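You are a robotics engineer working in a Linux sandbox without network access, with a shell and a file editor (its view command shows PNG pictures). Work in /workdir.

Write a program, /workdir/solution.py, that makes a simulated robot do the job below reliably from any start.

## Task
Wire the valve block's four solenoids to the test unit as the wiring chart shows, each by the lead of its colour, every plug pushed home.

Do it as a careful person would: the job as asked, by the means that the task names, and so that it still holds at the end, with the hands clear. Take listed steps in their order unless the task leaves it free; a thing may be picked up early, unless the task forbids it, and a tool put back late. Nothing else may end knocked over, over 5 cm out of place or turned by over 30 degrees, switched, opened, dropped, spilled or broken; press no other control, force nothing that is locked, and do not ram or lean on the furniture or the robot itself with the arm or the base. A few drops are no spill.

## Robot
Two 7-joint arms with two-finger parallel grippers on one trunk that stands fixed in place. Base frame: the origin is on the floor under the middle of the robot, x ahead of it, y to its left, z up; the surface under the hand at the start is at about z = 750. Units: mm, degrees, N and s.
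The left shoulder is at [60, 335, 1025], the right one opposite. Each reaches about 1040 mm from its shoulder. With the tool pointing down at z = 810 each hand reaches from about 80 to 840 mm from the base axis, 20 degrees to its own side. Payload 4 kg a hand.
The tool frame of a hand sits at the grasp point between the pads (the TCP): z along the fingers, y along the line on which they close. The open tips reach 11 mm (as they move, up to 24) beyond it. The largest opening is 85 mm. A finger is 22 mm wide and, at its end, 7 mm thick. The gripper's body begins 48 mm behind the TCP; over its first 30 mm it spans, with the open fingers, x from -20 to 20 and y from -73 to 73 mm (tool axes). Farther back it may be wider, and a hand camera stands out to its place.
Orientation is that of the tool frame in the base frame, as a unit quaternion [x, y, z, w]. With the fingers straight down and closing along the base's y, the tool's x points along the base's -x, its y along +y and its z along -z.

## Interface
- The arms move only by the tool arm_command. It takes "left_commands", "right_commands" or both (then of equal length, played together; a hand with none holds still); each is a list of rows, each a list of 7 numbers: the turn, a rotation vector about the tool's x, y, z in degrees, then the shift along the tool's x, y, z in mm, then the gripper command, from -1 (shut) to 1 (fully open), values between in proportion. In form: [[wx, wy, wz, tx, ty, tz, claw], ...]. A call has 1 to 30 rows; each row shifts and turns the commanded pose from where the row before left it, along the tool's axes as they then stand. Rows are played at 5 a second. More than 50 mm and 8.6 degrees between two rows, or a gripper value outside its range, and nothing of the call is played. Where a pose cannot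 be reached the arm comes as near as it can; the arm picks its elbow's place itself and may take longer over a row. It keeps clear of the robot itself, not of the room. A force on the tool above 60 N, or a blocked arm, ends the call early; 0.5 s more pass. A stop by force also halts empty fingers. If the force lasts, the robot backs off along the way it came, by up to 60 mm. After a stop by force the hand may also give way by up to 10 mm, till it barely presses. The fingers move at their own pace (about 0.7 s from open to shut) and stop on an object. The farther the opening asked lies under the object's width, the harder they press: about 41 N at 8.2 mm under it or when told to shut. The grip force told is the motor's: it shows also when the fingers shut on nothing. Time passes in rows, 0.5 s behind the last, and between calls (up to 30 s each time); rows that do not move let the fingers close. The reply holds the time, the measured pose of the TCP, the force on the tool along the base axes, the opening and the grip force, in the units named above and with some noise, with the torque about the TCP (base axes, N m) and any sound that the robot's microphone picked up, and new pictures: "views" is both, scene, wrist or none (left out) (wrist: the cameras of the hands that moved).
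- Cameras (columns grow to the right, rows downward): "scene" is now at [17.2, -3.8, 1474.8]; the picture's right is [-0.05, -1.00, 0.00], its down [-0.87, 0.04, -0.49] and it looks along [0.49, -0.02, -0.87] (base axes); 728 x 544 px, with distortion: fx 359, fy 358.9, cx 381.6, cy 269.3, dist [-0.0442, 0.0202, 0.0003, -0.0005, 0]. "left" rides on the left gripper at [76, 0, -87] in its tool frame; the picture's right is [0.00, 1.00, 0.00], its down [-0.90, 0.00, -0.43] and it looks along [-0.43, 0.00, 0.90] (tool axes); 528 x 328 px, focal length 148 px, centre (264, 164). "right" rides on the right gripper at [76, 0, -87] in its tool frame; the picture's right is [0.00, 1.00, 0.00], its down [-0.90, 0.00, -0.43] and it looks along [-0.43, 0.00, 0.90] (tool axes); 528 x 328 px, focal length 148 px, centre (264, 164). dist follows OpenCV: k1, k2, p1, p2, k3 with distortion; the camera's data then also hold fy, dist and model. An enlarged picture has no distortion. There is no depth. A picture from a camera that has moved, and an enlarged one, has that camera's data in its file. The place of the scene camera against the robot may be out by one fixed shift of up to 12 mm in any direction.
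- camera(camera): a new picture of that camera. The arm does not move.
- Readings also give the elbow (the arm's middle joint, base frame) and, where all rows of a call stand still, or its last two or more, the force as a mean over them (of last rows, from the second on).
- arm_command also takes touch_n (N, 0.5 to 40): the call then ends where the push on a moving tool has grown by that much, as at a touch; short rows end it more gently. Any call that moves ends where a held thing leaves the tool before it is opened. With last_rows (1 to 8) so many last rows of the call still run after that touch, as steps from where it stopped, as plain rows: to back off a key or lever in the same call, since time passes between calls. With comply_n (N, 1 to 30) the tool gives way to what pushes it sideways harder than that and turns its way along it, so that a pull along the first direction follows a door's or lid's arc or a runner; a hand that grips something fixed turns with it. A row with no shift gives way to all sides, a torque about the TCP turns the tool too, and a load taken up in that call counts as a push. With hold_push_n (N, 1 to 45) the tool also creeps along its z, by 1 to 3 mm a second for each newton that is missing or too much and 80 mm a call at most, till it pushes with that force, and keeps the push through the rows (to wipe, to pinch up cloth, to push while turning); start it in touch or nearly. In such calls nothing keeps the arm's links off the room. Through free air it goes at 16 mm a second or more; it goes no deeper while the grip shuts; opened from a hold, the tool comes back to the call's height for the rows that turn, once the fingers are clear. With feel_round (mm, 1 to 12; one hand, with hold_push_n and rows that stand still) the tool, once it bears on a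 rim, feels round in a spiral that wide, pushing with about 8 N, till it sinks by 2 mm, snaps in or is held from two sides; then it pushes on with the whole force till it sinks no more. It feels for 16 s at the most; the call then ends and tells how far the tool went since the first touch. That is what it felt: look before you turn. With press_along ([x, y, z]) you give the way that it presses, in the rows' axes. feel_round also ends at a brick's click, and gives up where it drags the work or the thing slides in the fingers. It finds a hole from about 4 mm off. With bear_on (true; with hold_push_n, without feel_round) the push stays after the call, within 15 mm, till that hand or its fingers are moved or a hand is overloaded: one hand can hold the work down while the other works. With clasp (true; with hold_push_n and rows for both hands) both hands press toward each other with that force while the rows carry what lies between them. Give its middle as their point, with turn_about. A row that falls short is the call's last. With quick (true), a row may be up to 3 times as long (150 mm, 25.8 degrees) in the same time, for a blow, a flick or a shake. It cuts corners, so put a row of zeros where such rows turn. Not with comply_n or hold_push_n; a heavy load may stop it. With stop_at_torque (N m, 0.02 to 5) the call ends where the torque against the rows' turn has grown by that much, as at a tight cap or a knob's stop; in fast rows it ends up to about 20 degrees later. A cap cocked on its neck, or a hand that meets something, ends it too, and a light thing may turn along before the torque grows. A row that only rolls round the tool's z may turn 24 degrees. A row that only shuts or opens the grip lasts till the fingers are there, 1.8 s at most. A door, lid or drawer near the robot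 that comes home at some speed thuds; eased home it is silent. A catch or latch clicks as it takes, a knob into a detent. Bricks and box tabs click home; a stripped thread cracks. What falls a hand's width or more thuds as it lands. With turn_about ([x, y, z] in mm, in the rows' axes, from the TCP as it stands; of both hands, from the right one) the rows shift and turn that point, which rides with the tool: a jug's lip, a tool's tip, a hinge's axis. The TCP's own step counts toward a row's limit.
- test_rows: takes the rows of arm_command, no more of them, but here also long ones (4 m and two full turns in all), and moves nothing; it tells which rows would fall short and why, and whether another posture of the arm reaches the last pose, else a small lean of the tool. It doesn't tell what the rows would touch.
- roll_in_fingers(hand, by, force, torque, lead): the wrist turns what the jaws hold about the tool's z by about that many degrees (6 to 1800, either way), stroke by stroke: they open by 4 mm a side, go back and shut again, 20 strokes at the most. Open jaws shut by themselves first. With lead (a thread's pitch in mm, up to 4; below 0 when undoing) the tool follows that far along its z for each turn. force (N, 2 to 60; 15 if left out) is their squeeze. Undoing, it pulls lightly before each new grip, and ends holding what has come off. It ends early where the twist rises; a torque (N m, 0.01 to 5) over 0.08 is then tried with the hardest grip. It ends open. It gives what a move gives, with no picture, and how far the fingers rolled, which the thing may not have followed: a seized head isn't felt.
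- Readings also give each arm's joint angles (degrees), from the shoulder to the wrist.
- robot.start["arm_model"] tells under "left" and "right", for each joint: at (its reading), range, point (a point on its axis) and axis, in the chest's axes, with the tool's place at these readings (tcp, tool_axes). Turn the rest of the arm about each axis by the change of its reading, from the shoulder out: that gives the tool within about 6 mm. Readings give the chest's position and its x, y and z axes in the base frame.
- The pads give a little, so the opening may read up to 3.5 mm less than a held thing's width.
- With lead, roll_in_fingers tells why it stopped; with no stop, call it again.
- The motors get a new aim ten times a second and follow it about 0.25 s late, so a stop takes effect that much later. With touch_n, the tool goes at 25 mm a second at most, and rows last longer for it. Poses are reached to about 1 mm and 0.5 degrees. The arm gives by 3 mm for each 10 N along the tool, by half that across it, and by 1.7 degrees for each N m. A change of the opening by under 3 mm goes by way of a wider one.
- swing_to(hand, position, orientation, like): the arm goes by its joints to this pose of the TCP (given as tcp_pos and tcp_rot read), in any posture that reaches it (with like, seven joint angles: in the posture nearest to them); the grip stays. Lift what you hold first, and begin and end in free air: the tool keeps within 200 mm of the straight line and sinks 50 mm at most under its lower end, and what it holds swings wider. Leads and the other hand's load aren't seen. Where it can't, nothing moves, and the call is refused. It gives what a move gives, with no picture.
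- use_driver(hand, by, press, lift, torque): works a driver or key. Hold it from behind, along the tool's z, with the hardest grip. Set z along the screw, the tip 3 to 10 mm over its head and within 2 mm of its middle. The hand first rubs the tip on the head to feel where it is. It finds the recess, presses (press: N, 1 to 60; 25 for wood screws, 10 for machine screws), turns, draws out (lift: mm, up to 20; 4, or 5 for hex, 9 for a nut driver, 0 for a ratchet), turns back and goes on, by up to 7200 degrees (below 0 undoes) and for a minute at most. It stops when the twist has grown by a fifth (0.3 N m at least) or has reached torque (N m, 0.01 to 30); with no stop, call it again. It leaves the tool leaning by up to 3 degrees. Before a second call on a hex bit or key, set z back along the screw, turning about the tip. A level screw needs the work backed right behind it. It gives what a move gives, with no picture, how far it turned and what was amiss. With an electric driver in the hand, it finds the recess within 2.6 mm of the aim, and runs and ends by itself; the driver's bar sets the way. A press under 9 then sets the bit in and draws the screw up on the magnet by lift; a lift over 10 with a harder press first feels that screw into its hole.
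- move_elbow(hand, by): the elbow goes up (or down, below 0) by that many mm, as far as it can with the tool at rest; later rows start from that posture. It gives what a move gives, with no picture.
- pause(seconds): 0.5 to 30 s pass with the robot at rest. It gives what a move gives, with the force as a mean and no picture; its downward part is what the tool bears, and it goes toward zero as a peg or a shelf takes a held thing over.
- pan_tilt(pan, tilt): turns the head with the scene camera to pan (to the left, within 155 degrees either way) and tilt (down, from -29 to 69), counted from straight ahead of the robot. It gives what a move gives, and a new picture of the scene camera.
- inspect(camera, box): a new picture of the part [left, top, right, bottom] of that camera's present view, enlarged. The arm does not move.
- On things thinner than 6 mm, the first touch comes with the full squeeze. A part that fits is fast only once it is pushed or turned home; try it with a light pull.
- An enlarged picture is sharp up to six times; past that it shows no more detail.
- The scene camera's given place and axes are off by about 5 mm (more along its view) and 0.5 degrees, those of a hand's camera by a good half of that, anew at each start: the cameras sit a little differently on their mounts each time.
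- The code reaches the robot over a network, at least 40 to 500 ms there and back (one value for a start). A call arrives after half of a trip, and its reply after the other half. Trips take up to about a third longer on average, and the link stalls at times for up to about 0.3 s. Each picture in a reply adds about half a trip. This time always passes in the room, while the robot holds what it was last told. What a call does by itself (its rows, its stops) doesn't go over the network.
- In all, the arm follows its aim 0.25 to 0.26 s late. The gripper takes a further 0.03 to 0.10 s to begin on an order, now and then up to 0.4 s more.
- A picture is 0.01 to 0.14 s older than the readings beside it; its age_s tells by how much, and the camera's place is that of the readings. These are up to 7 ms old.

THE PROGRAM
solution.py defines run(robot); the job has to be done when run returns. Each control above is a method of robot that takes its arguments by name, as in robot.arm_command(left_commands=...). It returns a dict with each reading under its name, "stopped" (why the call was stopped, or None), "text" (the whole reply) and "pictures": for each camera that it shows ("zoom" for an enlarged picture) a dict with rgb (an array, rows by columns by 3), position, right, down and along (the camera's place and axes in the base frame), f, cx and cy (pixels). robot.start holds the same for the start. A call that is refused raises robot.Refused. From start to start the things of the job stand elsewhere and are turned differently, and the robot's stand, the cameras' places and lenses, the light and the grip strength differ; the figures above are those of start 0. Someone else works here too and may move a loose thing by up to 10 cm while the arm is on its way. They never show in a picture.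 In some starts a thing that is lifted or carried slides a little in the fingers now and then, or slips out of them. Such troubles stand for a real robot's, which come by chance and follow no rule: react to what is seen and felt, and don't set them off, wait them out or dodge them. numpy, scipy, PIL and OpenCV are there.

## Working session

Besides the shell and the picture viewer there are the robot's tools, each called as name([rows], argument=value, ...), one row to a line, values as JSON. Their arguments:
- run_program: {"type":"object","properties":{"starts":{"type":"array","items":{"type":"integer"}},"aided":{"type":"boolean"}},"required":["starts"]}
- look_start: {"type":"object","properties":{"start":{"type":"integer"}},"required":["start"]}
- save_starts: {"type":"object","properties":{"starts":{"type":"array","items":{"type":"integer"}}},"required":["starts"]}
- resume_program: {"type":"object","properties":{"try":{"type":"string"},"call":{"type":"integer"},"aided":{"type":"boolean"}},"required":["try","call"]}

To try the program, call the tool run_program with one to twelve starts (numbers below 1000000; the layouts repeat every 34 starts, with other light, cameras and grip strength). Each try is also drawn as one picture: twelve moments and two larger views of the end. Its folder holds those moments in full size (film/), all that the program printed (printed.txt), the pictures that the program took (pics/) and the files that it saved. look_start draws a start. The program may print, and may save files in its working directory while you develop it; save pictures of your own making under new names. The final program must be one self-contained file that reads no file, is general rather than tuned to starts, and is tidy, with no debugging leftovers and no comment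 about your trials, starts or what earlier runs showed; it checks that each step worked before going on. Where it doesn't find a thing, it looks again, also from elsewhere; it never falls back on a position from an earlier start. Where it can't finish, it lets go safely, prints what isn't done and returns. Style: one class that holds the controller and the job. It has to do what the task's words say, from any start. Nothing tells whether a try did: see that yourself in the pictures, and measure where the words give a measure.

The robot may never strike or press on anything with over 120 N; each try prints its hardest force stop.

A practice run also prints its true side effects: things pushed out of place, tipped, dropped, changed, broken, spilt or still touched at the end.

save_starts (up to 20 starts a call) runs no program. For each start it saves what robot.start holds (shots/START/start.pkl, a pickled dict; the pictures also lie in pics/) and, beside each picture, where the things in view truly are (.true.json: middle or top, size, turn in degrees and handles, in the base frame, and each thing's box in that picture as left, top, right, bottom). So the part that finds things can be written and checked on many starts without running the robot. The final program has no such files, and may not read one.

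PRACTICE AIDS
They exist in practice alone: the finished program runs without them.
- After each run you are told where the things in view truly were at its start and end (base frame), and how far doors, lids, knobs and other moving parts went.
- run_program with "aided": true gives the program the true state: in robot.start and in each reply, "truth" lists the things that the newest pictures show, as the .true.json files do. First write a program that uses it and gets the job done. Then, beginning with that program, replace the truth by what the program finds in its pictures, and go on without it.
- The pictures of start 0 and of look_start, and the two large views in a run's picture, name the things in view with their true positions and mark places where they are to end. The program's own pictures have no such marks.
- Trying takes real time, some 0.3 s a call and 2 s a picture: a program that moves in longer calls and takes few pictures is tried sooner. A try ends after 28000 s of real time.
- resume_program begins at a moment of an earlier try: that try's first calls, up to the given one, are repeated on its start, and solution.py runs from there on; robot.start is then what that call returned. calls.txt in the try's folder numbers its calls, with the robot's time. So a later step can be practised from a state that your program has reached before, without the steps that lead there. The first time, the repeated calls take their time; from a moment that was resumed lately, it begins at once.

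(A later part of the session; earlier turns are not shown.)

View /workdir/v/a.png

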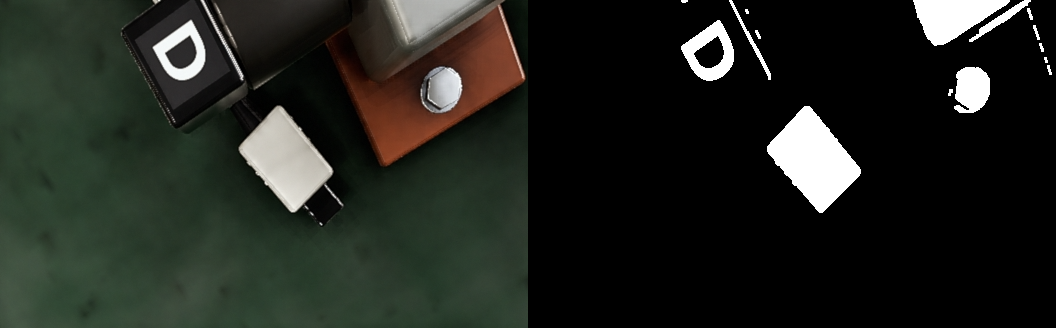

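run_program(starts=[36,38,39,41,42,44,45,49,50,51,52,53], aided=true)

```text
start 36: the program ran to its end; ended at 432 s after 229 calls; force stops 0; side effects: none; picture: runs/012_start36/film.png
truly, at the start (base frame, mm): red lead middle [468.0, -264.0, 755.0]; red plug middle [513.0, -21.0, 758.0], turned -8.0 degrees; red plug middle [417.0, -507.0, 758.0], turned 170.0 degrees; yellow lead middle [483.0, -51.0, 755.0]; yellow plug middle [530.0, 193.0, 758.0], turned -10.0 degrees; yellow plug middle [425.0, -291.0, 758.0], turned 170.0 degrees; blue lead middle [483.0, -109.0, 754.0]; blue plug middle [427.0, 130.0, 758.0], turned 12.0 degrees; blue plug middle [534.0, -350.0, 758.0], turned -167.0 degrees; white lead middle [484.0, -144.0, 756.0]; white plug middle [481.0, 103.0, 758.0], turned 4.0 degrees; white plug middle [481.0, -390.0, 758.0], turned -179.0 degrees; splined hub middle [420.0, -640.0, 774.0], turned -90.0 degrees; apply piston middle [545.0, -623.0, 757.0], turned -90.0 degrees
truly, at the end (base frame, mm): red lead middle [497.0, -117.0, 778.0]; red plug middle [572.0, 62.0, 793.0], turned -89.0 degrees; red plug middle [572.0, -286.0, 793.0], turned -89.0 degrees; yellow lead middle [503.0, -176.0, 773.0]; yellow plug middle [571.0, 13.0, 792.0], turned -86.0 degrees; yellow plug middle [572.0, -381.0, 792.0], turned -93.0 degrees; blue lead middle [483.0, -105.0, 774.0]; blue plug middle [571.0, -34.0, 793.0], turned -88.0 degrees; blue plug middle [572.0, -238.0, 792.0], turned -88.0 degrees; white lead middle [490.0, -158.0, 775.0]; white plug middle [572.0, -82.0, 793.0], turned -90.0 degrees; white plug middle [572.0, -333.0, 792.0], turned -93.0 degrees; planet carrier middle [495.0, 565.0, 786.0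], turned -90.0 degrees; pinion washer middle [425.0, 430.0, 762.0], turned -90.0 degrees; pin cap middle [370.0, 430.0, 755.0], turned -90.0 degrees; needle bearing middle [485.0, 430.0, 760.0], turned -90.0 degrees
seated 8 elbow 1236.0 b1 w1 y1 y0 draw-r0 r1 b0 w0 r0

start 38: the program ran to its end; ended at 582 s after 307 calls; force stops 0; side effects: none; picture: runs/012_start38/film.png
truly, at the start (base frame, mm): red lead middle [346.0, -228.0, 753.0]; red plug middle [359.0, 20.0, 758.0], turned -3.0 degrees; red plug middle [334.0, -476.0, 758.0], turned 177.0 degrees; yellow lead middle [521.0, -35.0, 753.0]; yellow plug middle [486.0, 211.0, 758.0], turned 8.0 degrees; yellow plug middle [556.0, -280.0, 758.0], turned -172.0 degrees; blue lead middle [420.0, -152.0, 753.0]; blue plug middle [411.0, 95.0, 758.0], turned 2.0 degrees; blue plug middle [429.0, -400.0, 758.0], turned -178.0 degrees; white lead middle [492.0, -102.0, 754.0]; white plug middle [537.0, 130.0, 758.0], turned -17.0 degrees; white plug middle [533.0, -340.0, 758.0], turned -163.0 degrees; apply piston middle [545.0, -623.0, 757.0], turned -90.0 degrees; splined hub middle [420.0, -640.0, 774.0], turned -90.0 degrees; lugged steel plate middle [526.0, -765.0, 812.0], turned -90.0 degrees; lugged steel plate middle [486.0, -765.0, 812.0], turned -90.0 degrees
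truly, at the end (base frame, mm): red lead middle [477.0, -107.0, 776.0]; red plug middle [572.0, 62.0, 792.0], turned -90.0 degrees; red plug middle [572.0, -286.0, 792.0], turned -91.0 degrees; yellow lead middle [500.0, -183.0, 776.0]; yellow plug middle [572.0, 14.0, 792.0], turned -90.0 degrees; yellow plug middle [572.0, -381.0, 793.0], turned -92.0 degrees; blue lead middle [453.0, -124.0, 768.0]; blue plug middle [572.0, -34.0, 792.0], turned -90.0 degrees; blue plug middle [572.0, -238.0, 792.0], turned -90.0 degrees; white lead middle [458.0, -193.0, 768.0]; white plug middle [572.0, -82.0, 792.0], turned -90.0 degrees; white plug middle [572.0, -334.0, 792.0], turned -91.0 degrees; planet carrier middle [495.0, 565.0, 786.0], turned -90.0 degrees; pinion washer middle [425.0, 430.0, 762.0], turned -90.0 degrees; pin cap middle [370.0, 430.0, 755.0], turned -90.0 degrees; splined hub middle [420.0, -640.0, 774.0], turned -90.0 degrees
seated 8 elbow 1017.8 aside-y1E LOST aside-w1E draw-w1 w1 y1 b1 r1 aside-w0E y0 b0 aside-r0E w0 r0

start 39: the program ran to its end; ended at 433 s after 220 calls; force stops 0; side effects: none; picture: runs/012_start39/film.png
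truly, at the start (base frame, mm): red lead middle [236.0, 8.0, 753.0]; red plug middle [238.0, 256.0, 758.0], turned 0.0 degrees; red plug middle [234.0, -240.0, 758.0], turned 180.0 degrees; yellow lead middle [315.0, -93.0, 753.0]; yellow plug middle [289.0, 154.0, 758.0], turned 6.0 degrees; yellow plug middle [342.0, -340.0, 758.0], turned -174.0 degrees; blue lead middle [358.0, -12.0, 753.0]; blue plug middle [332.0, 234.0, 758.0], turned 6.0 degrees; blue plug middle [384.0, -259.0, 758.0], turned -174.0 degrees; white lead middle [445.0, -149.0, 753.0]; white plug middle [431.0, 98.0, 758.0], turned 3.0 degrees; white plug middle [460.0, -397.0, 758.0], turned -177.0 degrees; apply piston middle [495.0, -573.0, 757.0], turned -90.0 degrees; splined hub middle [370.0, -590.0, 774.0], turned -90.0 degrees; planet pinion middle [500.0, 350.0, 760.0], turned -90.0 degrees; needle bearing middle [435.0, 360.0, 760.0], turned -90.0 degrees
truly, at the end (base frame, mm): red lead middle [427.0, -57.0, 777.0]; red plug middle [522.0, 112.0, 793.0], turned -90.0 degrees; red plug middle [522.0, -235.0, 792.0], turned -91.0 degrees; yellow lead middle [447.0, -133.0, 779.0]; yellow plug middle [522.0, 64.0, 792.0], turned -88.0 degrees; yellow plug middle [522.0, -331.0, 792.0], turned -92.0 degrees; blue lead middle [400.0, -94.0, 767.0]; blue plug middle [522.0, 16.0, 792.0], turned -90.0 degrees; blue plug middle [522.0, -188.0, 792.0], turned -90.0 degrees; white lead middle [412.0, -136.0, 769.0]; white plug middle [522.0, -32.0, 793.0], turned -90.0 degrees; white plug middle [522.0, -283.0, 793.0], turned -91.0 degrees; pinion washer middle [375.0, 480.0, 762.0], turned -90.0 degrees; needle bearing middle [435.0, 480.0, 760.0], turned -90.0 degrees; splined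 hub middle [370.0, -590.0, 774.0], turned -90.0 degrees; pinion washer middle [375.0, 420.0, 762.0], turned -90.0 degrees
seated 8 elbow 1278.4 b1 b0 y1 r1@22 w1 y0 w0 r0

start 41: the program ran to its end; ended at 445 s after 228 calls; force stops 0; side effects: none; picture: runs/012_start41/film.png
truly, at the start (base frame, mm): red lead middle [402.0, 27.0, 753.0]; red plug middle [379.0, 274.0, 758.0], turned 5.0 degrees; red plug middle [424.0, -220.0, 758.0], turned -175.0 degrees; yellow lead middle [312.0, -68.0, 753.0]; yellow plug middle [279.0, 178.0, 758.0], turned 8.0 degrees; yellow plug middle [346.0, -314.0, 758.0], turned -172.0 degrees; blue lead middle [393.0, -121.0, 753.0]; blue plug middle [400.0, 127.0, 758.0], turned 0.0 degrees; blue plug middle [385.0, -369.0, 758.0], turned 178.0 degrees; white lead middle [516.0, -120.0, 753.0]; white plug middle [507.0, 128.0, 758.0], turned 2.0 degrees; white plug middle [526.0, -368.0, 758.0], turned -178.0 degrees; wiring chart middle [774.0, -97.0, 883.0], turned -86.0 degrees; apply piston middle [495.0, -523.0, 757.0], turned -90.0 degrees; planet pinion middle [500.0, 400.0, 760.0], turned -90.0 degrees; needle bearing middle [435.0, 410.0, 760.0], turned -90.0 degrees
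truly, at the end (base frame, mm): red lead middle [427.0, -8.0, 773.0]; red plug middle [522.0, 162.0, 792.0], turned -89.0 degrees; red plug middle [522.0, -185.0, 793.0], turned -92.0 degrees; yellow lead middle [447.0, -82.0, 784.0]; yellow plug middle [522.0, 114.0, 793.0], turned -90.0 degrees; yellow plug middle [522.0, -281.0, 792.0], turned -91.0 degrees; blue lead middle [400.0, -25.0, 769.0]; blue plug middle [521.0, 66.0, 793.0], turned -89.0 degrees; blue plug middle [522.0, -138.0, 792.0], turned -90.0 degrees; white lead middle [409.0, -91.0, 767.0]; white plug middle [521.0, 18.0, 793.0], turned -89.0 degrees; white plug middle [522.0, -234.0, 793.0], turned -90.0 degrees; lugged steel plate middle [396.0, -665.0, 812.0], turned -90.0 degrees; splined hub middle [370.0, -540.0, 774.0], turned -90.0 degrees; lugged steel plate middle [436.0, -665.0, 812.0], turned -90.0 degrees; pinion washer middle [375.0, 470.0, 762.0], turned -90.0 degrees
seated 8 elbow 1309.4 aside-w0E w0 b0 r1 r0 b1 w1 y1 y0

start 42: the program ran to its end; ended at 436 s after 241 calls; force stops 0; side effects: none; picture: runs/012_start42/film.png
truly, at the start (base frame, mm): red lead middle [259.0, -4.0, 753.0]; red plug middle [270.0, 243.0, 758.0], turned -3.0 degrees; red plug middle [247.0, -252.0, 758.0], turned 177.0 degrees; yellow lead middle [389.0, 47.0, 754.0]; yellow plug middle [426.0, 292.0, 758.0], turned -9.0 degrees; yellow plug middle [349.0, -198.0, 758.0], turned 171.0 degrees; blue lead middle [379.0, -15.0, 753.0]; blue plug middle [355.0, 227.0, 758.0], turned -1.0 degrees; blue plug middle [397.0, -257.0, 758.0], turned 174.0 degrees; white lead middle [413.0, -93.0, 753.0]; white plug middle [426.0, 154.0, 758.0], turned -3.0 degrees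; white plug middle [400.0, -341.0, 758.0], turned 178.0 degrees; apply piston middle [495.0, -523.0, 757.0], turned -90.0 degrees; splined hub middle [370.0, -540.0, 774.0], turned -90.0 degrees; planet pinion middle [500.0, 400.0, 760.0], turned -90.0 degrees; needle bearing middle [435.0, 410.0, 760.0], turned -90.0 degrees
truly, at the end (base frame, mm): red lead middle [427.0, -7.0, 775.0]; red plug middle [522.0, 162.0, 792.0], turned -90.0 degrees; red plug middle [522.0, -186.0, 792.0], turned -91.0 degrees; yellow lead middle [452.0, -83.0, 770.0]; yellow plug middle [522.0, 114.0, 793.0], turned -90.0 degrees; yellow plug middle [521.0, -280.0, 791.0], turned -95.0 degrees; blue lead middle [400.0, -41.0, 768.0]; blue plug middle [522.0, 66.0, 792.0], turned -89.0 degrees; blue plug middle [522.0, -138.0, 792.0], turned -90.0 degrees; white lead middle [414.0, -83.0, 768.0]; white plug middle [522.0, 18.0, 792.0], turned -90.0 degrees; white plug middle [522.0, -234.0, 792.0], turned -90.0 degrees; lugged steel plate middle [396.0, -665.0, 812.0], turned -90.0 degrees; splined hub middle [370.0, -540.0, 774.0], turned -90.0 degrees; lugged steel plate middle [436.0, -665.0, 812.0], turned -90.0 degrees; pinion washer middle [375.0, 470.0, 762.0], turned -90.0 degrees
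seated 8 elbow 1287.4 y1 draw-y0 r1@22 b1 w1 y0 b0 w0 r0

start 44: the program ran to its end; ended at 792 s after 427 calls; force stops 0; side effects: none; picture: runs/012_start44/film.png
truly, at the start (base frame, mm): red lead middle [368.0, 22.0, 753.0]; red plug middle [344.0, 269.0, 758.0], turned 6.0 degrees; red plug middle [392.0, -224.0, 758.0], turned -174.0 degrees; yellow lead middle [474.0, -47.0, 754.0]; yellow plug middle [430.0, 194.0, 758.0], turned 5.0 degrees; yellow plug middle [496.0, -288.0, 758.0], turned 176.0 degrees; blue lead middle [449.0, 25.0, 754.0]; blue plug middle [479.0, 269.0, 758.0], turned -8.0 degrees; blue plug middle [443.0, -222.0, 758.0], turned 177.0 degrees; white lead middle [514.0, -26.0, 753.0]; white plug middle [532.0, 221.0, 758.0], turned -5.0 degrees; white plug middle [473.0, -270.0, 758.0], turned 168.0 degrees; splined hub middle [420.0, -590.0, 774.0], turned -90.0 degrees; apply piston middle [545.0, -573.0, 757.0], turned -90.0 degrees
truly, at the end (base frame, mm): red lead middle [483.0, -62.0, 774.0]; red plug middle [572.0, 112.0, 792.0], turned -90.0 degrees; red plug middle [572.0, -236.0, 792.0], turned -91.0 degrees; yellow lead middle [518.0, -135.0, 775.0]; yellow plug middle [572.0, 64.0, 792.0], turned -89.0 degrees; yellow plug middle [572.0, -331.0, 792.0], turned -92.0 degrees; blue lead middle [521.0, -58.0, 769.0]; blue plug middle [572.0, 16.0, 793.0], turned -90.0 degrees; blue plug middle [571.0, -188.0, 793.0], turned -90.0 degrees; white lead middle [466.0, -131.0, 766.0]; white plug middle [572.0, -32.0, 792.0], turned -90.0 degrees; white plug middle [572.0, -284.0, 792.0], turned -90.0 degrees; pinion washer middle [425.0, 480.0, 762.0], turned -90.0 degrees; splined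 hub middle [420.0, -590.0, 774.0], turned -90.0 degrees; pin cap middle [370.0, 480.0, 755.0], turned -90.0 degrees; pinion washer middle [425.0, 420.0, 762.0], turned -90.0 degrees
seated 8 elbow 1271.3 draw-y1 aside-y1E w1 r1 w0 draw-b1 y1 b1 !pick(30) y0 r0 draw-b1 draw-b1 POP press-r1 press-w0 press-w1 press-y0 press-y1 aside-r0E r0 b0 b1

start 45: the program ran to its end; ended at 441 s after 213 calls; force stops 0; side effects: none; picture: runs/012_start45/film.png
truly, at the start (base frame, mm): red lead middle [511.0, -129.0, 753.0]; red plug middle [519.0, 119.0, 758.0], turned -2.0 degrees; red plug middle [502.0, -377.0, 758.0], turned 178.0 degrees; yellow lead middle [382.0, -21.0, 753.0]; yellow plug middle [392.0, 227.0, 758.0], turned -2.0 degrees; yellow plug middle [372.0, -269.0, 758.0], turned 178.0 degrees; blue lead middle [477.0, -58.0, 753.0]; blue plug middle [482.0, 190.0, 758.0], turned -1.0 degrees; blue plug middle [472.0, -306.0, 758.0], turned 179.0 degrees; white lead middle [587.0, 54.0, 753.0]; white plug middle [589.0, 302.0, 758.0], turned 0.0 degrees; white plug middle [585.0, -194.0, 758.0], turned 180.0 degrees; pinion washer middle [475.0, 410.0, 762.0], turned -90.0 degrees; pin cap middle [420.0, 410.0, 755.0], turned -90.0 degrees; splined hub middle [470.0, -540.0, 774.0], turned -90.0 degrees; needle bearing middle [535.0, 410.0, 760.0], turned -90.0 degrees
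truly, at the end (base frame, mm): red lead middle [528.0, -14.0, 768.0]; red plug middle [622.0, 162.0, 792.0], turned -89.0 degrees; red plug middle [622.0, -185.0, 793.0], turned -91.0 degrees; yellow lead middle [551.0, -81.0, 774.0]; yellow plug middle [622.0, 114.0, 792.0], turned -90.0 degrees; yellow plug middle [622.0, -281.0, 792.0], turned -91.0 degrees; blue lead middle [501.0, -23.0, 769.0]; blue plug middle [622.0, 66.0, 792.0], turned -90.0 degrees; blue plug middle [622.0, -138.0, 793.0], turned -90.0 degrees; white lead middle [522.0, -74.0, 768.0]; white plug middle [622.0, 18.0, 792.0], turned -91.0 degrees; white plug middle [622.0, -234.0, 792.0], turned -91.0 degrees; splined hub middle [470.0, -540.0, 774.0], turned -90.0 degrees; pin cap middle [420.0, 470.0, 755.0], turned -90.0 degrees; pin cap middle [420.0, 530.0, 755.0], turned -90.0 degrees; pinion washer middle [475.0, 470.0, 762.0], turned -90.0 degrees
seated 8 elbow 1248.9 aside-w1E w1 y1 y0 w0 r0@30 r1 b0 b1

start 49: the program ran to its end; ended at 502 s after 256 calls; force stops 0; side effects: none; picture: runs/012_start49/film.png
truly, at the start (base frame, mm): red lead middle [401.0, 1.0, 754.0]; red plug middle [404.0, 247.0, 758.0], turned -3.0 degrees; red plug middle [377.0, -242.0, 758.0], turned 167.0 degrees; yellow lead middle [383.0, -102.0, 753.0]; yellow plug middle [342.0, 140.0, 758.0], turned 5.0 degrees; yellow plug middle [407.0, -343.0, 758.0], turned 175.0 degrees; blue lead middle [497.0, -180.0, 754.0]; blue plug middle [542.0, 64.0, 758.0], turned -10.0 degrees; blue plug middle [450.0, -423.0, 758.0], turned 169.0 degrees; white lead middle [506.0, -75.0, 753.0]; white plug middle [465.0, 155.0, 758.0], turned -5.0 degrees; white plug middle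 [540.0, -304.0, 758.0], turned 170.0 degrees; pinion washer middle [425.0, 360.0, 762.0], turned -90.0 degrees; needle bearing middle [485.0, 360.0, 760.0], turned -90.0 degrees; planet pinion middle [550.0, 350.0, 760.0], turned -90.0 degrees; pin cap middle [370.0, 360.0, 755.0], turned -90.0 degrees
truly, at the end (base frame, mm): red lead middle [481.0, -55.0, 772.0]; red plug middle [572.0, 112.0, 793.0], turned -90.0 degrees; red plug middle [572.0, -236.0, 792.0], turned -91.0 degrees; yellow lead middle [494.0, -132.0, 778.0]; yellow plug middle [572.0, 63.0, 793.0], turned -89.0 degrees; yellow plug middle [572.0, -331.0, 792.0], turned -93.0 degrees; blue lead middle [473.0, -81.0, 773.0]; blue plug middle [572.0, 16.0, 792.0], turned -90.0 degrees; blue plug middle [572.0, -189.0, 792.0], turned -89.0 degrees; white lead middle [466.0, -130.0, 766.0]; white plug middle [572.0, -32.0, 792.0], turned -90.0 degrees; white plug middle [572.0, -284.0, 792.0], turned -91.0 degrees; pinion washer middle [425.0, 480.0, 762.0], turned -90.0 degrees; pin cap middle [370.0, 480.0, 755.0], turned -90.0 degrees; splined hub middle [420.0, -590.0, 774.0], turned -90.0 degrees; pinion washer middle [425.0, 420.0, 762.0], turned -90.0 degrees
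seated 8 elbow 1283.9 aside-b0E aside-w1E w1 b0 r1 b1 w0 r0 y1 y0

start 50: the program ran to its end; ended at 474 s after 252 calls; force stops 0; side effects: none; picture: runs/012_start50/film.png
truly, at the start (base frame, mm): red lead middle [307.0, 12.0, 753.0]; red plug middle [312.0, 260.0, 758.0], turned -1.0 degrees; red plug middle [301.0, -236.0, 758.0], turned 179.0 degrees; yellow lead middle [419.0, 19.0, 753.0]; yellow plug middle [409.0, 267.0, 758.0], turned 2.0 degrees; yellow plug middle [428.0, -228.0, 758.0], turned -178.0 degrees; blue lead middle [480.0, -43.0, 753.0]; blue plug middle [484.0, 204.0, 758.0], turned -2.0 degrees; blue plug middle [482.0, -290.0, 758.0], turned 179.0 degrees; white lead middle [537.0, -209.0, 753.0]; white plug middle [486.0, 34.0, 758.0], turned 14.0 degrees; white plug middle [593.0, -450.0, 758.0], turned -161.0 degrees; planet pinion middle [500.0, 350.0, 760.0], turned -90.0 degrees; needle bearing middle [435.0, 360.0, 760.0], turned -90.0 degrees; pinion washer middle [375.0, 360.0, 762.0], turned -90.0 degrees; apply piston middle [495.0, -573.0, 757.0], turned -90.0 degrees
truly, at the end (base frame, mm): red lead middle [430.0, -55.0, 767.0]; red plug middle [522.0, 112.0, 792.0], turned -89.0 degrees; red plug middle [521.0, -235.0, 791.0], turned -91.0 degrees; yellow lead middle [450.0, -135.0, 769.0]; yellow plug middle [522.0, 64.0, 792.0], turned -89.0 degrees; yellow plug middle [522.0, -332.0, 792.0], turned -90.0 degrees; blue lead middle [427.0, -59.0, 765.0]; blue plug middle [522.0, 16.0, 792.0], turned -90.0 degrees; blue plug middle [522.0, -188.0, 792.0], turned -89.0 degrees; white lead middle [432.0, -155.0, 767.0]; white plug middle [521.0, -32.0, 791.0], turned -90.0 degrees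; white plug middle [522.0, -284.0, 792.0], turned -90.0 degrees; pinion washer middle [375.0, 480.0, 762.0], turned -90.0 degrees; needle bearing middle [435.0, 480.0, 760.0], turned -90.0 degrees; splined hub middle [370.0, -590.0, 774.0], turned -90.0 degrees; planet carrier middle [445.0, 615.0, 786.0], turned -90.0 degrees
seated 8 elbow 1241.2 aside-w0E aside-w1E w0 y1 r1 b1 y0 r0 b0 w1

start 51: the program ran to its end; ended at 1825 s after 988 calls; force stops 0; side effects: none; picture: runs/012_start51/film.png
truly, at the start (base frame, mm): red lead middle [273.0, -114.0, 753.0]; red plug middle [281.0, 134.0, 758.0], turned -2.0 degrees; red plug middle [265.0, -361.0, 758.0], turned 178.0 degrees; yellow lead middle [340.0, 3.0, 753.0]; yellow plug middle [309.0, 249.0, 758.0], turned 7.0 degrees; yellow plug middle [370.0, -244.0, 758.0], turned -174.0 degrees; blue lead middle [376.0, -95.0, 753.0]; blue plug middle [374.0, 153.0, 758.0], turned 0.0 degrees; blue plug middle [378.0, -343.0, 758.0], turned 180.0 degrees; white lead middle [427.0, -72.0, 753.0]; white plug middle [423.0, 176.0, 758.0], turned 1.0 degrees; white plug middle [430.0, -320.0, 758.0], turned -179.0 degrees; planet pinion middle [500.0, 350.0, 760.0], turned -90.0 degrees; needle bearing middle [435.0, 360.0, 760.0], turned -90.0 degrees; pinion washer middle [375.0, 360.0, 762.0], turned -90.0 degrees; pin cap middle [320.0, 360.0, 755.0], turned -90.0 degrees
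truly, at the end (base frame, mm): red lead middle [428.0, -55.0, 775.0]; red plug middle [522.0, 112.0, 792.0], turned -90.0 degrees; red plug middle [522.0, -236.0, 792.0], turned -90.0 degrees; yellow lead middle [379.0, -98.0, 761.0]; yellow plug middle [522.0, 64.0, 792.0], turned -89.0 degrees; yellow plug middle [413.0, -220.0, 762.0], turned -61.0 degrees; blue lead middle [407.0, -59.0, 766.0]; blue plug middle [522.0, 16.0, 792.0], turned -90.0 degrees; blue plug middle [522.0, -188.0, 792.0], turned -91.0 degrees; white lead middle [396.0, -177.0, 763.0]; white plug middle [522.0, -32.0, 792.0], turned -90.0 degrees; white plug middle [437.0, -393.0, 758.0], turned -144.0 degrees; pinion washer middle [375.0, 480.0, 762.0], turned -90.0 degrees; needle bearing middle [435.0, 480.0, 760.0], turned -90.0 degrees; planet carrier middle [445.0, 615.0, 786.0], turned -90.0 degrees; splined hub middle [370.0, -590.0, 774.0], turned -90.0 degrees
Stopped: a plug does not stay home
Not done: the yellow lead is not plugged into the valve block.
Not done: the white lead is not plugged into the test unit.
Not done: the white lead is not plugged into the valve block.
seated 5 elbow 1170.2 aside-r1E w1 y1 !carry y0 b0 b1 w0 r0 r1 y1 !carry aside-y1 y1 !carry draw-y1 aside-y1 y1 !carry draw-y1 aside-y1 y1 !carry draw-y1 draw-y1 press-w0 aside-y1 aside-y1 draw-y1 POP press-b0 press-b1 press-r0 press-r1 press-w0 press-y0 draw-w1 draw-w1 POP press-b1 THUD press-r0 press-r1 press-y0 draw-w0 draw-w0 b0 draw-w0 aside-w1 aside-w1E aside-w1E aside-w1E draw-w1 aside-w1E draw-w0 w0 press-w0 press-w0 press-w0 press-w0

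start 52: the program ran to its end; ended at 463 s after 246 calls; force stops 0; side effects: none; picture: runs/012_start52/film.png
truly, at the start (base frame, mm): red lead middle [317.0, 69.0, 753.0]; red plug middle [358.0, 314.0, 758.0], turned -10.0 degrees; red plug middle [276.0, -176.0, 758.0], turned 170.0 degrees; yellow lead middle [421.0, 71.0, 753.0]; yellow plug middle [414.0, 318.0, 758.0], turned 2.0 degrees; yellow plug middle [428.0, -177.0, 758.0], turned -178.0 degrees; blue lead middle [487.0, -138.0, 754.0]; blue plug middle [471.0, 107.0, 758.0], turned 2.0 degrees; blue plug middle [511.0, -384.0, 758.0], turned -176.0 degrees; white lead middle [461.0, -70.0, 754.0]; white plug middle [456.0, 173.0, 758.0], turned -11.0 degrees; white plug middle [482.0, -316.0, 758.0], turned -175.0 degrees; wiring chart middle [766.0, -25.0, 883.0], turned -85.0 degrees; planet pinion middle [500.0, 400.0, 760.0], turned -90.0 degrees; needle bearing middle [435.0, 410.0, 760.0], turned -90.0 degrees; pinion washer middle [375.0, 410.0, 762.0], turned -90.0 degrees
truly, at the end (base frame, mm): red lead middle [428.0, -7.0, 770.0]; red plug middle [522.0, 162.0, 792.0], turned -88.0 degrees; red plug middle [522.0, -185.0, 792.0], turned -91.0 degrees; yellow lead middle [443.0, -81.0, 779.0]; yellow plug middle [522.0, 113.0, 792.0], turned -88.0 degrees; yellow plug middle [522.0, -281.0, 793.0], turned -93.0 degrees; blue lead middle [421.0, -83.0, 770.0]; blue plug middle [522.0, 66.0, 792.0], turned -89.0 degrees; blue plug middle [522.0, -138.0, 793.0], turned -90.0 degrees; white lead middle [420.0, -106.0, 770.0]; white plug middle [522.0, 18.0, 792.0], turned -91.0 degrees; white plug middle [522.0, -234.0, 792.0], turned -90.0 degrees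; lugged steel plate middle [396.0, -665.0, 812.0], turned -90.0 degrees; splined hub middle [370.0, -540.0, 774.0], turned -90.0 degrees; lugged steel plate middle [436.0, -665.0, 812.0], turned -90.0 degrees; pinion washer middle [375.0, 470.0, 762.0], turned -90.0 degrees
seated 8 elbow 1309.6 aside-b0E w1 b0 w0 r0 y0 aside-y1 r1 draw-y1 b1@22 y1

start 53: the program ran to its end; ended at 481 s after 244 calls; force stops 0; side effects: none; picture: runs/012_start53/film.png
truly, at the start (base frame, mm): red lead middle [415.0, -177.0, 753.0]; red plug middle [411.0, 71.0, 758.0], turned 1.0 degrees; red plug middle [419.0, -425.0, 758.0], turned -179.0 degrees; yellow lead middle [331.0, 18.0, 754.0]; yellow plug middle [306.0, 264.0, 758.0], turned 6.0 degrees; yellow plug middle [353.0, -229.0, 758.0], turned -174.0 degrees; blue lead middle [298.0, 7.0, 753.0]; blue plug middle [348.0, 247.0, 758.0], turned -5.0 degrees; blue plug middle [296.0, -238.0, 758.0], turned -171.0 degrees; white lead middle [484.0, 13.0, 753.0]; white plug middle [459.0, 260.0, 758.0], turned 6.0 degrees; white plug middle [508.0, -233.0, 758.0], turned -174.0 degrees; planet pinion middle [500.0, 400.0, 760.0], turned -90.0 degrees; needle bearing middle [435.0, 410.0, 760.0], turned -90.0 degrees; pinion washer middle [375.0, 410.0, 762.0], turned -90.0 degrees; pin cap middle [320.0, 410.0, 755.0], turned -90.0 degrees
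truly, at the end (base frame, mm): red lead middle [433.0, -1.0, 774.0]; red plug middle [522.0, 162.0, 792.0], turned -90.0 degrees; red plug middle [522.0, -186.0, 792.0], turned -91.0 degrees; yellow lead middle [451.0, -82.0, 773.0]; yellow plug middle [522.0, 114.0, 792.0], turned -90.0 degrees; yellow plug middle [522.0, -281.0, 792.0], turned -92.0 degrees; blue lead middle [406.0, -23.0, 769.0]; blue plug middle [522.0, 66.0, 792.0], turned -89.0 degrees; blue plug middle [522.0, -138.0, 792.0], turned -91.0 degrees; white lead middle [422.0, -73.0, 766.0]; white plug middle [522.0, 18.0, 791.0], turned -92.0 degrees; white plug middle [522.0, -234.0, 792.0], turned -92.0 degrees; lugged steel plate middle [396.0, -665.0, 812.0], turned -90.0 degrees; splined hub middle [370.0, -540.0, 774.0], turned -90.0 degrees; lugged steel plate middle [436.0, -665.0, 812.0], turned -90.0 degrees; pinion washer middle [375.0, 470.0, 762.0], turned -90.0 degrees
seated 8 elbow 1304.1 aside-w1E w1 y1 b1 y0 b0 draw-r0 aside-r1E r1 w0 r0
```

```bash
cd /workdir && ls && wc -l main.py dbg.py && sed -n 1,330p main.py
```

```text
base.py
collect1.py
dbg.py
dev_cal.py
dev_cal2.py
dev_col.py
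dev_rim.py
exp.py
geo.py
main.py
main_v1.py
mont.py
obs.pkl
pics
runs
sheet.py
shots
solution.py
start0
story.py
t_colstat.py
t_crop.py
t_crop2.py
t_dbg.py
t_hand.py
t_list.py
t_plan.py
t_reg.py
t_seat.py
t_survey.py
t_tab.py
v
 1019 main.py
  131 dbg.py
 1150 total
"""Wires the valve block's solenoids to the test unit as the wiring chart shows.

Lengths are in mm, angles in degrees, places in the base frame unless said otherwise.
"""
import itertools
from collections import Counter, namedtuple
from types import SimpleNamespace

import cv2
import numpy as np
from scipy.optimize import least_squares
from scipy.sparse import csr_matrix
from scipy.sparse.csgraph import dijkstra
from scipy.spatial.transform import Rotation

HANDS = ('left', 'right')
UNITS = ('test unit', 'valve block')
LABELS = ('1234', 'ABCD')
COLOURS = ('red', 'yellow', 'blue', 'white')
UP = np.array([0.0, 0.0, 1.0])

# The parts. A unit's own frame lies amid its sockets: x inward, y to the left, z up.
SOCKET_Y = np.array([72.0, 24.0, -24.0, -72.0])
SOCKET_HEIGHT = 41.5
RIM = (5.9, 3.9)
UNIT_BOXES = (
    [((0, -105, -42), (90, 105, 49)), ((38, -130, -42), (65, 130, -32))],
    [((52, -103, -42), (92, 103, 31)), ((46, -125, -42), (98, 125, -28))]
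    + [((0, y - 12, -13), (55, y + 12, 13)) for y in SOCKET_Y])
PLUG = np.array([14.0, 9.0, 8.0])  # half sizes of a plug's body
NOSE, BOOT = 10.0, 8.0
LEAD_LENGTH = 505.0  # between the middles of its plugs

# The hand.
PARK = {'left': ((400.0, 500.0, 1080.0), 70), 'right': ((400.0, -500.0, 1080.0), -70)}  # place, yaw
POSTURE = [-26, 10, 0, 90, 0, 80, 136]  # either arm's joints there, the elbow up
SHOULDER = np.array([60.0, 335.0, 1025.0])
WRIST = 309.5  # from the TCP back to the wrist's middle
REACH = (258.0, 712.0)  # of the wrist, from the shoulder
EYE = np.array([76.0, 0.0, -87.0])
GAZE = np.array([-0.431, 0.0, 0.902])
TIP = 23.5
LIFT = 26.0  # of a plug or cable that is moved across the bench

# Ways to take hold: the hand's turn against the thing and its lean, how far behind the thing's
# middle and how high over the bench the finger tips come, and how wide they open.
Grasp = namedtuple('Grasp', 'spin lean back gap jaws')
BY_SIDES = [Grasp(0, lean, 2.0, 2.0, 30.0) for lean in (14, 22, 30)]
BY_ENDS = [Grasp(spin, lean, np.copysign(5, lean), 9.3, 36.0) for lean in (14, -14, 22, -22) for spin in (90, -90)]
BY_CABLE = [Grasp(spin, 0, 0.0, 1.0, 16.0) for spin in (0, 180)]

HEAD_VIEWS = ((0, 55), (12, 60), (-12, 50))  # pan, tilt
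HAND_VIEWS = ((0, 25, 240), (30, 22, 220), (0, 5, 230), (-15, 22, 220), (0, 28, 190), (15, 15, 200), (0, 18, 170))


class Wiring:
    """The controller and the job."""

    class Stuck(Exception):
        """The job cannot go on."""

    def __init__(self, robot):
        self.robot = robot
        self.state = robot.start
        self.claw = dict.fromkeys(HANDS, 1.0)
        self.mount = {name: np.zeros(6) for name in (*HANDS, 'scene')}
        self.views = {}
        self.head = None
        self.heard = ''
        self.units = []
        self.table = 750.0
        self.chart = {}
        self.seated = set()
        self.tries = Counter()

    # ------------------------------------------------------------------ geometry

    @staticmethod
    def turn(axis, angle):
        return Rotation.from_rotvec(np.multiply.outer(angle, np.eye(3)['xyz'.index(axis)]), degrees=True).as_matrix()

    def hand_axes(self, yaw=0.0, lean=0.0):
        """Tool axes: fingers down, their tips leant toward `yaw`, the camera behind them."""
        return self.turn('z', yaw) @ self.turn('y', -lean) @ np.diag([-1.0, 1.0, -1.0])

    def socket(self, unit, index):
        """Middle of a socket's mouth, and its axes."""
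        middle, axes = self.units[unit]
        return middle + axes[:, 1] * SOCKET_Y[index], axes

    def home(self, colour, unit):
        """Middle and axes of that lead's plug when it is home in the unit."""
        mouth, axes = self.socket(unit, self.chart[colour][unit])
        return mouth - axes[:, 0] * PLUG[0], axes

    def boxes(self):
        """(origin, axes, low, high) of the units' parts and of the plugs seated in them."""
        found = [(*self.units[u], *np.array(box, float)) for u in (0, 1) for box in UNIT_BOXES[u]]
        return found + [(*self.home(*end), -PLUG - [BOOT, 0, 0], PLUG) for end in self.seated]

    def taken_up(self, colour, unit):
        """The box that a seated plug and the hanging start of its cable fill."""
        return (*self.home(colour, unit), -PLUG - [45, 6, 0], PLUG + [0, 6, 0])

    def wired(self):
        return [self.taken_up(*end) for end in itertools.product(COLOURS, (0, 1))]

    # ------------------------------------------------------------------- pictures

    @staticmethod
    def project(pic, points):
        ray = np.asarray(points, float) - pic['position']
        scale = pic['f'] / np.maximum(ray @ pic['along'], 1.0)
        return np.stack([pic['cx'] - 0.5 + scale * (ray @ pic['right']),
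                         pic['cy'] - 0.5 + scale * (ray @ pic['down'])], -1)

    @staticmethod
    def unproject(pic, pixels, z):
        """Where the rays through these pixels come down to the height z."""
        flat = (np.asarray(pixels, float) + 0.5 - [pic['cx'], pic['cy']]) / pic['f']
        ray = pic['along'] + flat @ np.array([pic['right'], pic['down']])
        return pic['position'] + ray * (z - pic['position'][2]) / ray[..., 2:]

    def sample(self, pic, image, points, outside=0.0):
        pixels = self.project(pic, points).astype(np.float32)
        flat = pixels.reshape(-1, 2)
        flat = np.pad(flat, ((0, -len(flat) % 1024), (0, 0))).reshape(-1, 1024, 2)
        values = cv2.remap(np.asarray(image, np.float32), flat, None, cv2.INTER_LINEAR, borderValue=outside)
        return values.ravel()[:pixels.size // 2].reshape(pixels.shape[:-1])

    @staticmethod
    def remount(pic, change):
        """The picture with its camera shifted and turned a little, in the camera's own axes."""
        axes = np.column_stack([pic['right'], pic['down'], pic['along']])
        right, down, along = (axes @ Rotation.from_rotvec(change[3:], degrees=True).as_matrix()).T
        return dict(pic, position=pic['position'] + axes @ change[:3], right=right, down=down, along=along)

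    @staticmethod
    def colour_masks(pic):
        """Which pixels have each lead's colour, and which the bench mat's. Glare counts as white."""
        hue, sat, val = cv2.split(cv2.cvtColor(pic['rgb'].astype(np.float32) / 255, cv2.COLOR_RGB2HSV))
        tinted = sat > np.where(val > 0.9, 0.15, 0.33)
        masks = {'red': ((hue < 15) | (hue > 340)) & tinted & (val > 0.12),
                 'yellow': (hue > 38) & (hue < 72) & tinted & (val > 0.3),
                 'blue': (hue > 203) & (hue < 245) & tinted & (val > 0.15),
                 'mat': (hue > 80) & (hue < 185) & (sat > 0.1)}
        level = np.median(val[masks['mat']]) if masks['mat'].any() else 0.3
        pale = ~np.any(list(masks.values()), 0) & (sat < 0.4) & (val > min(0.65, 1.15 * level + 0.08))
        return dict(masks, white=cv2.morphologyEx(pale.astype(np.uint8), cv2.MORPH_OPEN, np.ones((3, 3))) > 0,
                    lit=val > 0.3)

    def look(self, camera, points):
        """An enlarged picture of the part of a camera's view that holds these points."""
        view = self.views[camera]
        if camera in HANDS:
            place, axes = self.pose(camera)
            view = dict(view, position=place + axes @ EYE, right=axes[:, 1], along=axes @ GAZE,
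                        down=np.cross(axes @ GAZE, axes[:, 1]))
        pixels = self.project(view, points)
        size = np.array(view['rgb'].shape[1::-1])
        low = np.clip(pixels.min(0), 0, size - 30)
        high = np.clip(pixels.max(0), low + 30, size)
        reply = self.robot.inspect(camera=camera, box=[int(v) for v in (*low, *high)])
        return self.remount(reply['pictures']['zoom'], self.mount[camera])

    @staticmethod
    def around(middle, half, axes=np.eye(3)):
        """The corners of a box."""
        return middle + (np.array(list(itertools.product((-1, 1), repeat=3))) * half) @ axes.T

    # ---------------------------------------------------------------- the sockets

    @staticmethod
    def shade(pic):
        rgb = pic['rgb'].astype(np.float32)
        return np.log(rgb.min(2) / 2 + rgb.mean(2) / 2 + 20)

    def rim_scores(self, pic, points, gap):
        """How much the picture looks like a socket's bright rim round each point."""
        shade = self.shade(pic)

        def mean(offsets):
            return np.mean([self.sample(pic, shade, points + [0, y, z], np.nan) for y, z in offsets], 0)

        ridges = []
        for side in (-1, 1):
            level = [mean([(y, side * (RIM[1] + k * gap)) for y in (-3.5, 0, 3.5)]) for k in (-1, 0, 1)]
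            upright = [mean([(side * (RIM[0] + k * gap), z) for z in (-1.5, 1.5)]) for k in (-1, 0, 1)]
            ridges += [on - np.maximum(inner, outer) for inner, on, outer in (level, upright)]
        return np.nan_to_num((np.min(ridges, 0) + np.mean(ridges, 0)) / 2, nan=-1)

    def find_rows(self, pics, low, high, step, count):
        """Up to `count` rows of four rims between two corners, each as [x, y, z, yaw]."""
        x, y = np.meshgrid(np.arange(low[0], high[0], step), np.arange(low[1], high[1], step), indexing='ij')
        points = np.stack([x, y, np.full_like(x, self.table + SOCKET_HEIGHT)], -1)
        rims = np.max([self.rim_scores(pic, points, 1.6 + 1.2 * step) for pic in pics], 0)
        rims = cv2.dilate(rims.astype(np.float32), np.ones((3, 5) if step >= 1 else (5, 7)))
        yaws, scores = np.arange(-20, 21), []
        for yaw in np.radians(yaws):
            four = np.sort([cv2.warpAffine(
                rims, np.float32([[1, 0, s * np.cos(yaw)], [0, 1, -s * np.sin(yaw)]]), rims.shape[::-1],
                flags=cv2.INTER_NEAREST | cv2.WARP_INVERSE_MAP, borderValue=-1) for s in SOCKET_Y / step], 0)
            scores.append((2 * four[0] + 2 * four[1] + four[2] + four[3]) / 6 - abs(yaw) * 0.05)
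        best, rows = cv2.GaussianBlur(np.max(scores, 0), (0, 0), 0.8), []
        while len(rows) < count and best.max() > 0.4:
            at = np.unravel_index(best.argmax(), best.shape)
            rows.append(np.r_[points[at], yaws[np.argmax([s[at] for s in scores])]])
            best[np.hypot(x - x[at], y - y[at]) < 160] = -1
        return rows

    def row_sockets(self, row):
        return row[:3] + np.outer(SOCKET_Y, self.turn('z', row[3])[:, 1])

    def rim_pixels(self, pic, row):
        """(socket's index, pixel) of each rim that shows clearly near where the row puts it."""
        y, z = np.meshgrid(np.arange(-115, 116) / 10, np.arange(-95, 96) / 10)
        line = np.maximum(abs(y) - RIM[0], abs(z) - RIM[1])[30:-30, 30:-30]
        template = np.exp(-2 * line ** 2).astype(np.float32)
        face = y[..., None] * self.turn('z', row[3])[:, 1] + z[..., None] * UP
        shade, found = self.shade(pic), []
        for index, mouth in enumerate(self.row_sockets(row)):
            patch = self.sample(pic, shade, mouth + face, np.nan)
            if not np.isnan(patch).any():
                _, score, _, (i, j) = cv2.minMaxLoc(cv2.matchTemplate(patch, template, cv2.TM_CCOEFF_NORMED))
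                if score > 0.5:
                    found.append((index, self.project(pic, mouth + face[j + 65, i + 85])))
        return found

    def rim_misses(self, pic, change, row, rims):
        """How far, in mm across the line of sight, the seen rims lie from the row's sockets."""
        mouths = self.row_sockets(row)[[index for index, _ in rims]]
        miss = self.project(self.remount(pic, change), mouths) - [pixel for _, pixel in rims]
        return miss * np.linalg.norm(mouths - pic['position'], axis=1)[:, None] / pic['f']

    def fit_row(self, row, sightings):
        """The row, and the error of the camera's mount, that explain a hand's sightings best."""
        def misses(guess):
            drift = guess[10:].reshape(-1, 2)
            seen = [(self.rim_misses(pic, guess[4:10], guess[:4], rims) + drift[k]).ravel()
                    for k, (pic, rims) in enumerate(sightings)]
            return np.r_[np.concatenate(seen) / 0.06, guess[4:7] / 3, guess[7:10] / 0.3, guess[10:] / 0.15]

        fit = least_squares(misses, np.r_[row, np.zeros(6 + 2 * len(sightings))], loss='soft_l1', x_scale='jac')
        return fit.x[:4], fit.x[4:10]

    # ------------------------------------------------------------------ the chart

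    @staticmethod
    def column_of_signs(mask):
        """Middles of the tallest four like-sized signs that stand evenly one under another."""
        _, _, stats, _ = cv2.connectedComponentsWithStats(mask.astype(np.uint8))
        width, height = stats[:, 2], stats[:, 3]
        stats = stats[(height > 10) & (height < 70) & (width > 0.3 * height) & (width < 1.3 * height)]
        middles, height = stats[:, :2] + stats[:, 2:4] / 2, stats[:, 3]
        columns = []
        for top, bottom in itertools.permutations(range(len(stats)), 2):
            step = (middles[bottom] - middles[top]) / 3
            if 1.05 * height[top] < step[1] < 1.7 * height[top] and abs(step[0]) < 0.4 * step[1]:
                miss = np.linalg.norm(middles - (middles[top] + np.arange(4)[:, None] * step)[:, None], axis=2)
                four = miss.argmin(1)
                if miss.min(1).max() < 0.2 * step[1] and np.ptp(height[four]) < 0.3 * height[top]:
                    columns.append((height[four].sum(), middles[four]))
        return max(columns, key=lambda column: column[0])[1] if columns else None

    def chart_in(self, pic):
        """{colour: (test unit's socket, valve block's socket)} as drawn, or None."""
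        grey = cv2.cvtColor(pic['rgb'], cv2.COLOR_RGB2GRAY).astype(np.float32) + 10
        contrast = grey / cv2.blur(grey, (31, 31))
        digits, letters = self.column_of_signs(contrast > 1.3), self.column_of_signs(contrast < 0.6)
        if digits is None or letters is None or letters[0, 0] < digits[0, 0]:
            return None
        masks, half, ends = self.colour_masks(pic), int((digits[1, 1] - digits[0, 1]) / 3), []
        for share in (0.25, 0.8):
            spots = (digits + share * (letters - digits)).astype(int)
            ink = np.array([[masks[colour][v - half:v + half, u - half:u + half].mean() for u, v in spots]
                            for colour in COLOURS[:3]])
            rows = [int(row) for row in ink.argmax(1)]
            if len(set(rows)) < 3 or ink.max(1).min() < 0.1:
                return None
            ends.append(rows + list({0, 1, 2, 3} - set(rows)))
        return dict(zip(COLOURS, zip(*ends)))

    # ------------------------------------------------------------ plugs and leads

    def outline_scores(self, pic, mask, middles, axes, bands):
        """How well the mask's border follows the outline of a plug's body, for many poses."""
        eye = np.einsum('ni,nij->nj', pic['position'] - middles, axes)
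        total = weights = 0
        for (i, j, k), a, b in itertools.product(((0, 1, 2), (1, 2, 0), (2, 0, 1)), (-1, 1), (-1, 1)):
            on_outline = (a * eye[:, j] > PLUG[j]) != (b * eye[:, k] > PLUG[k])
            if not on_outline.any():
                continue
            edge = np.zeros((5, 3))
            edge[:, i], edge[:, j], edge[:, k] = np.linspace(-0.75, 0.75, 5), a, b
            edge *= PLUG - 0.35
            across = np.cross(np.eye(3)[i], eye - edge[2])
            length = np.linalg.norm(across, axis=1)
            across *= (np.sign(across @ edge[2]) / length)[:, None]
            offsets = across[:, None, None, None] * np.outer((-1, 1), bands)[:, :, None, None]
            points = np.einsum('nij,nsbpj->nsbpi', axes, edge + offsets) + middles[:, None, None, None]
            inner, outer = self.sample(pic, mask, points).mean((2, 3)).T
            weight = on_outline * PLUG[i] * length / np.linalg.norm(eye - edge[2], axis=1)
            total, weights = total + weight * (inner - outer), weights + weight
        return total / weights

    def fit_outline(self, pic, mask, poses, guess, spread, grain):
        """Searches ever more finely round `guess` for the numbers whose plug fits the mask best."""
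        guess, spread = np.array(guess, float), np.array(spread, float)
        grid = np.array(list(itertools.product(np.linspace(-1, 1, 7), repeat=len(guess))))
        for band in (8 * grain, 4 * grain, 2 * grain, grain, grain):
            band = min(band, 5.0)
            tries = guess + grid * spread
            middles, axes = poses(tries)
            pixel = np.linalg.norm(middles[0] - pic['position']) / pic['f']
            soft = cv2.GaussianBlur(np.asarray(mask, np.float32), (0, 0), max(0.5, band / pixel / 2))
            scores = self.outline_scores(pic, soft, middles, axes, (band, 1.5 * band))
            guess, spread = tries[scores.argmax()], spread * 0.4
        return guess, scores.max()

    def lying(self, tries):
        """Middles and axes of plugs that lie flat on the bench at [x, y, yaw]."""
        return np.c_[tries[:, :2], np.full(len(tries), self.table + PLUG[2])], self.turn('z', tries[:, 2])

    def plugs_in(self, pic, masks, colour):
        """[x, y, yaw] of what looks like a plug's body on the bench; the yaw may be out by 180."""
        size = (max(3, int(11 * pic['f'] / (pic['position'][2] - self.table))),) * 2
        body = cv2.morphologyEx(np.maximum(masks[colour], masks['white']).astype(np.float32), cv2.MORPH_OPEN,
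                                cv2.getStructuringElement(cv2.MORPH_ELLIPSE, (size[0] // 3 * 2 + 1,) * 2))
        tints = {name: cv2.blur(masks[name].astype(np.float32), size) for name in COLOURS[:3]}
        count, pieces, stats, middles = cv2.connectedComponentsWithStats((cv2.blur(body, size) > 0.85).astype(np.uint8))
```

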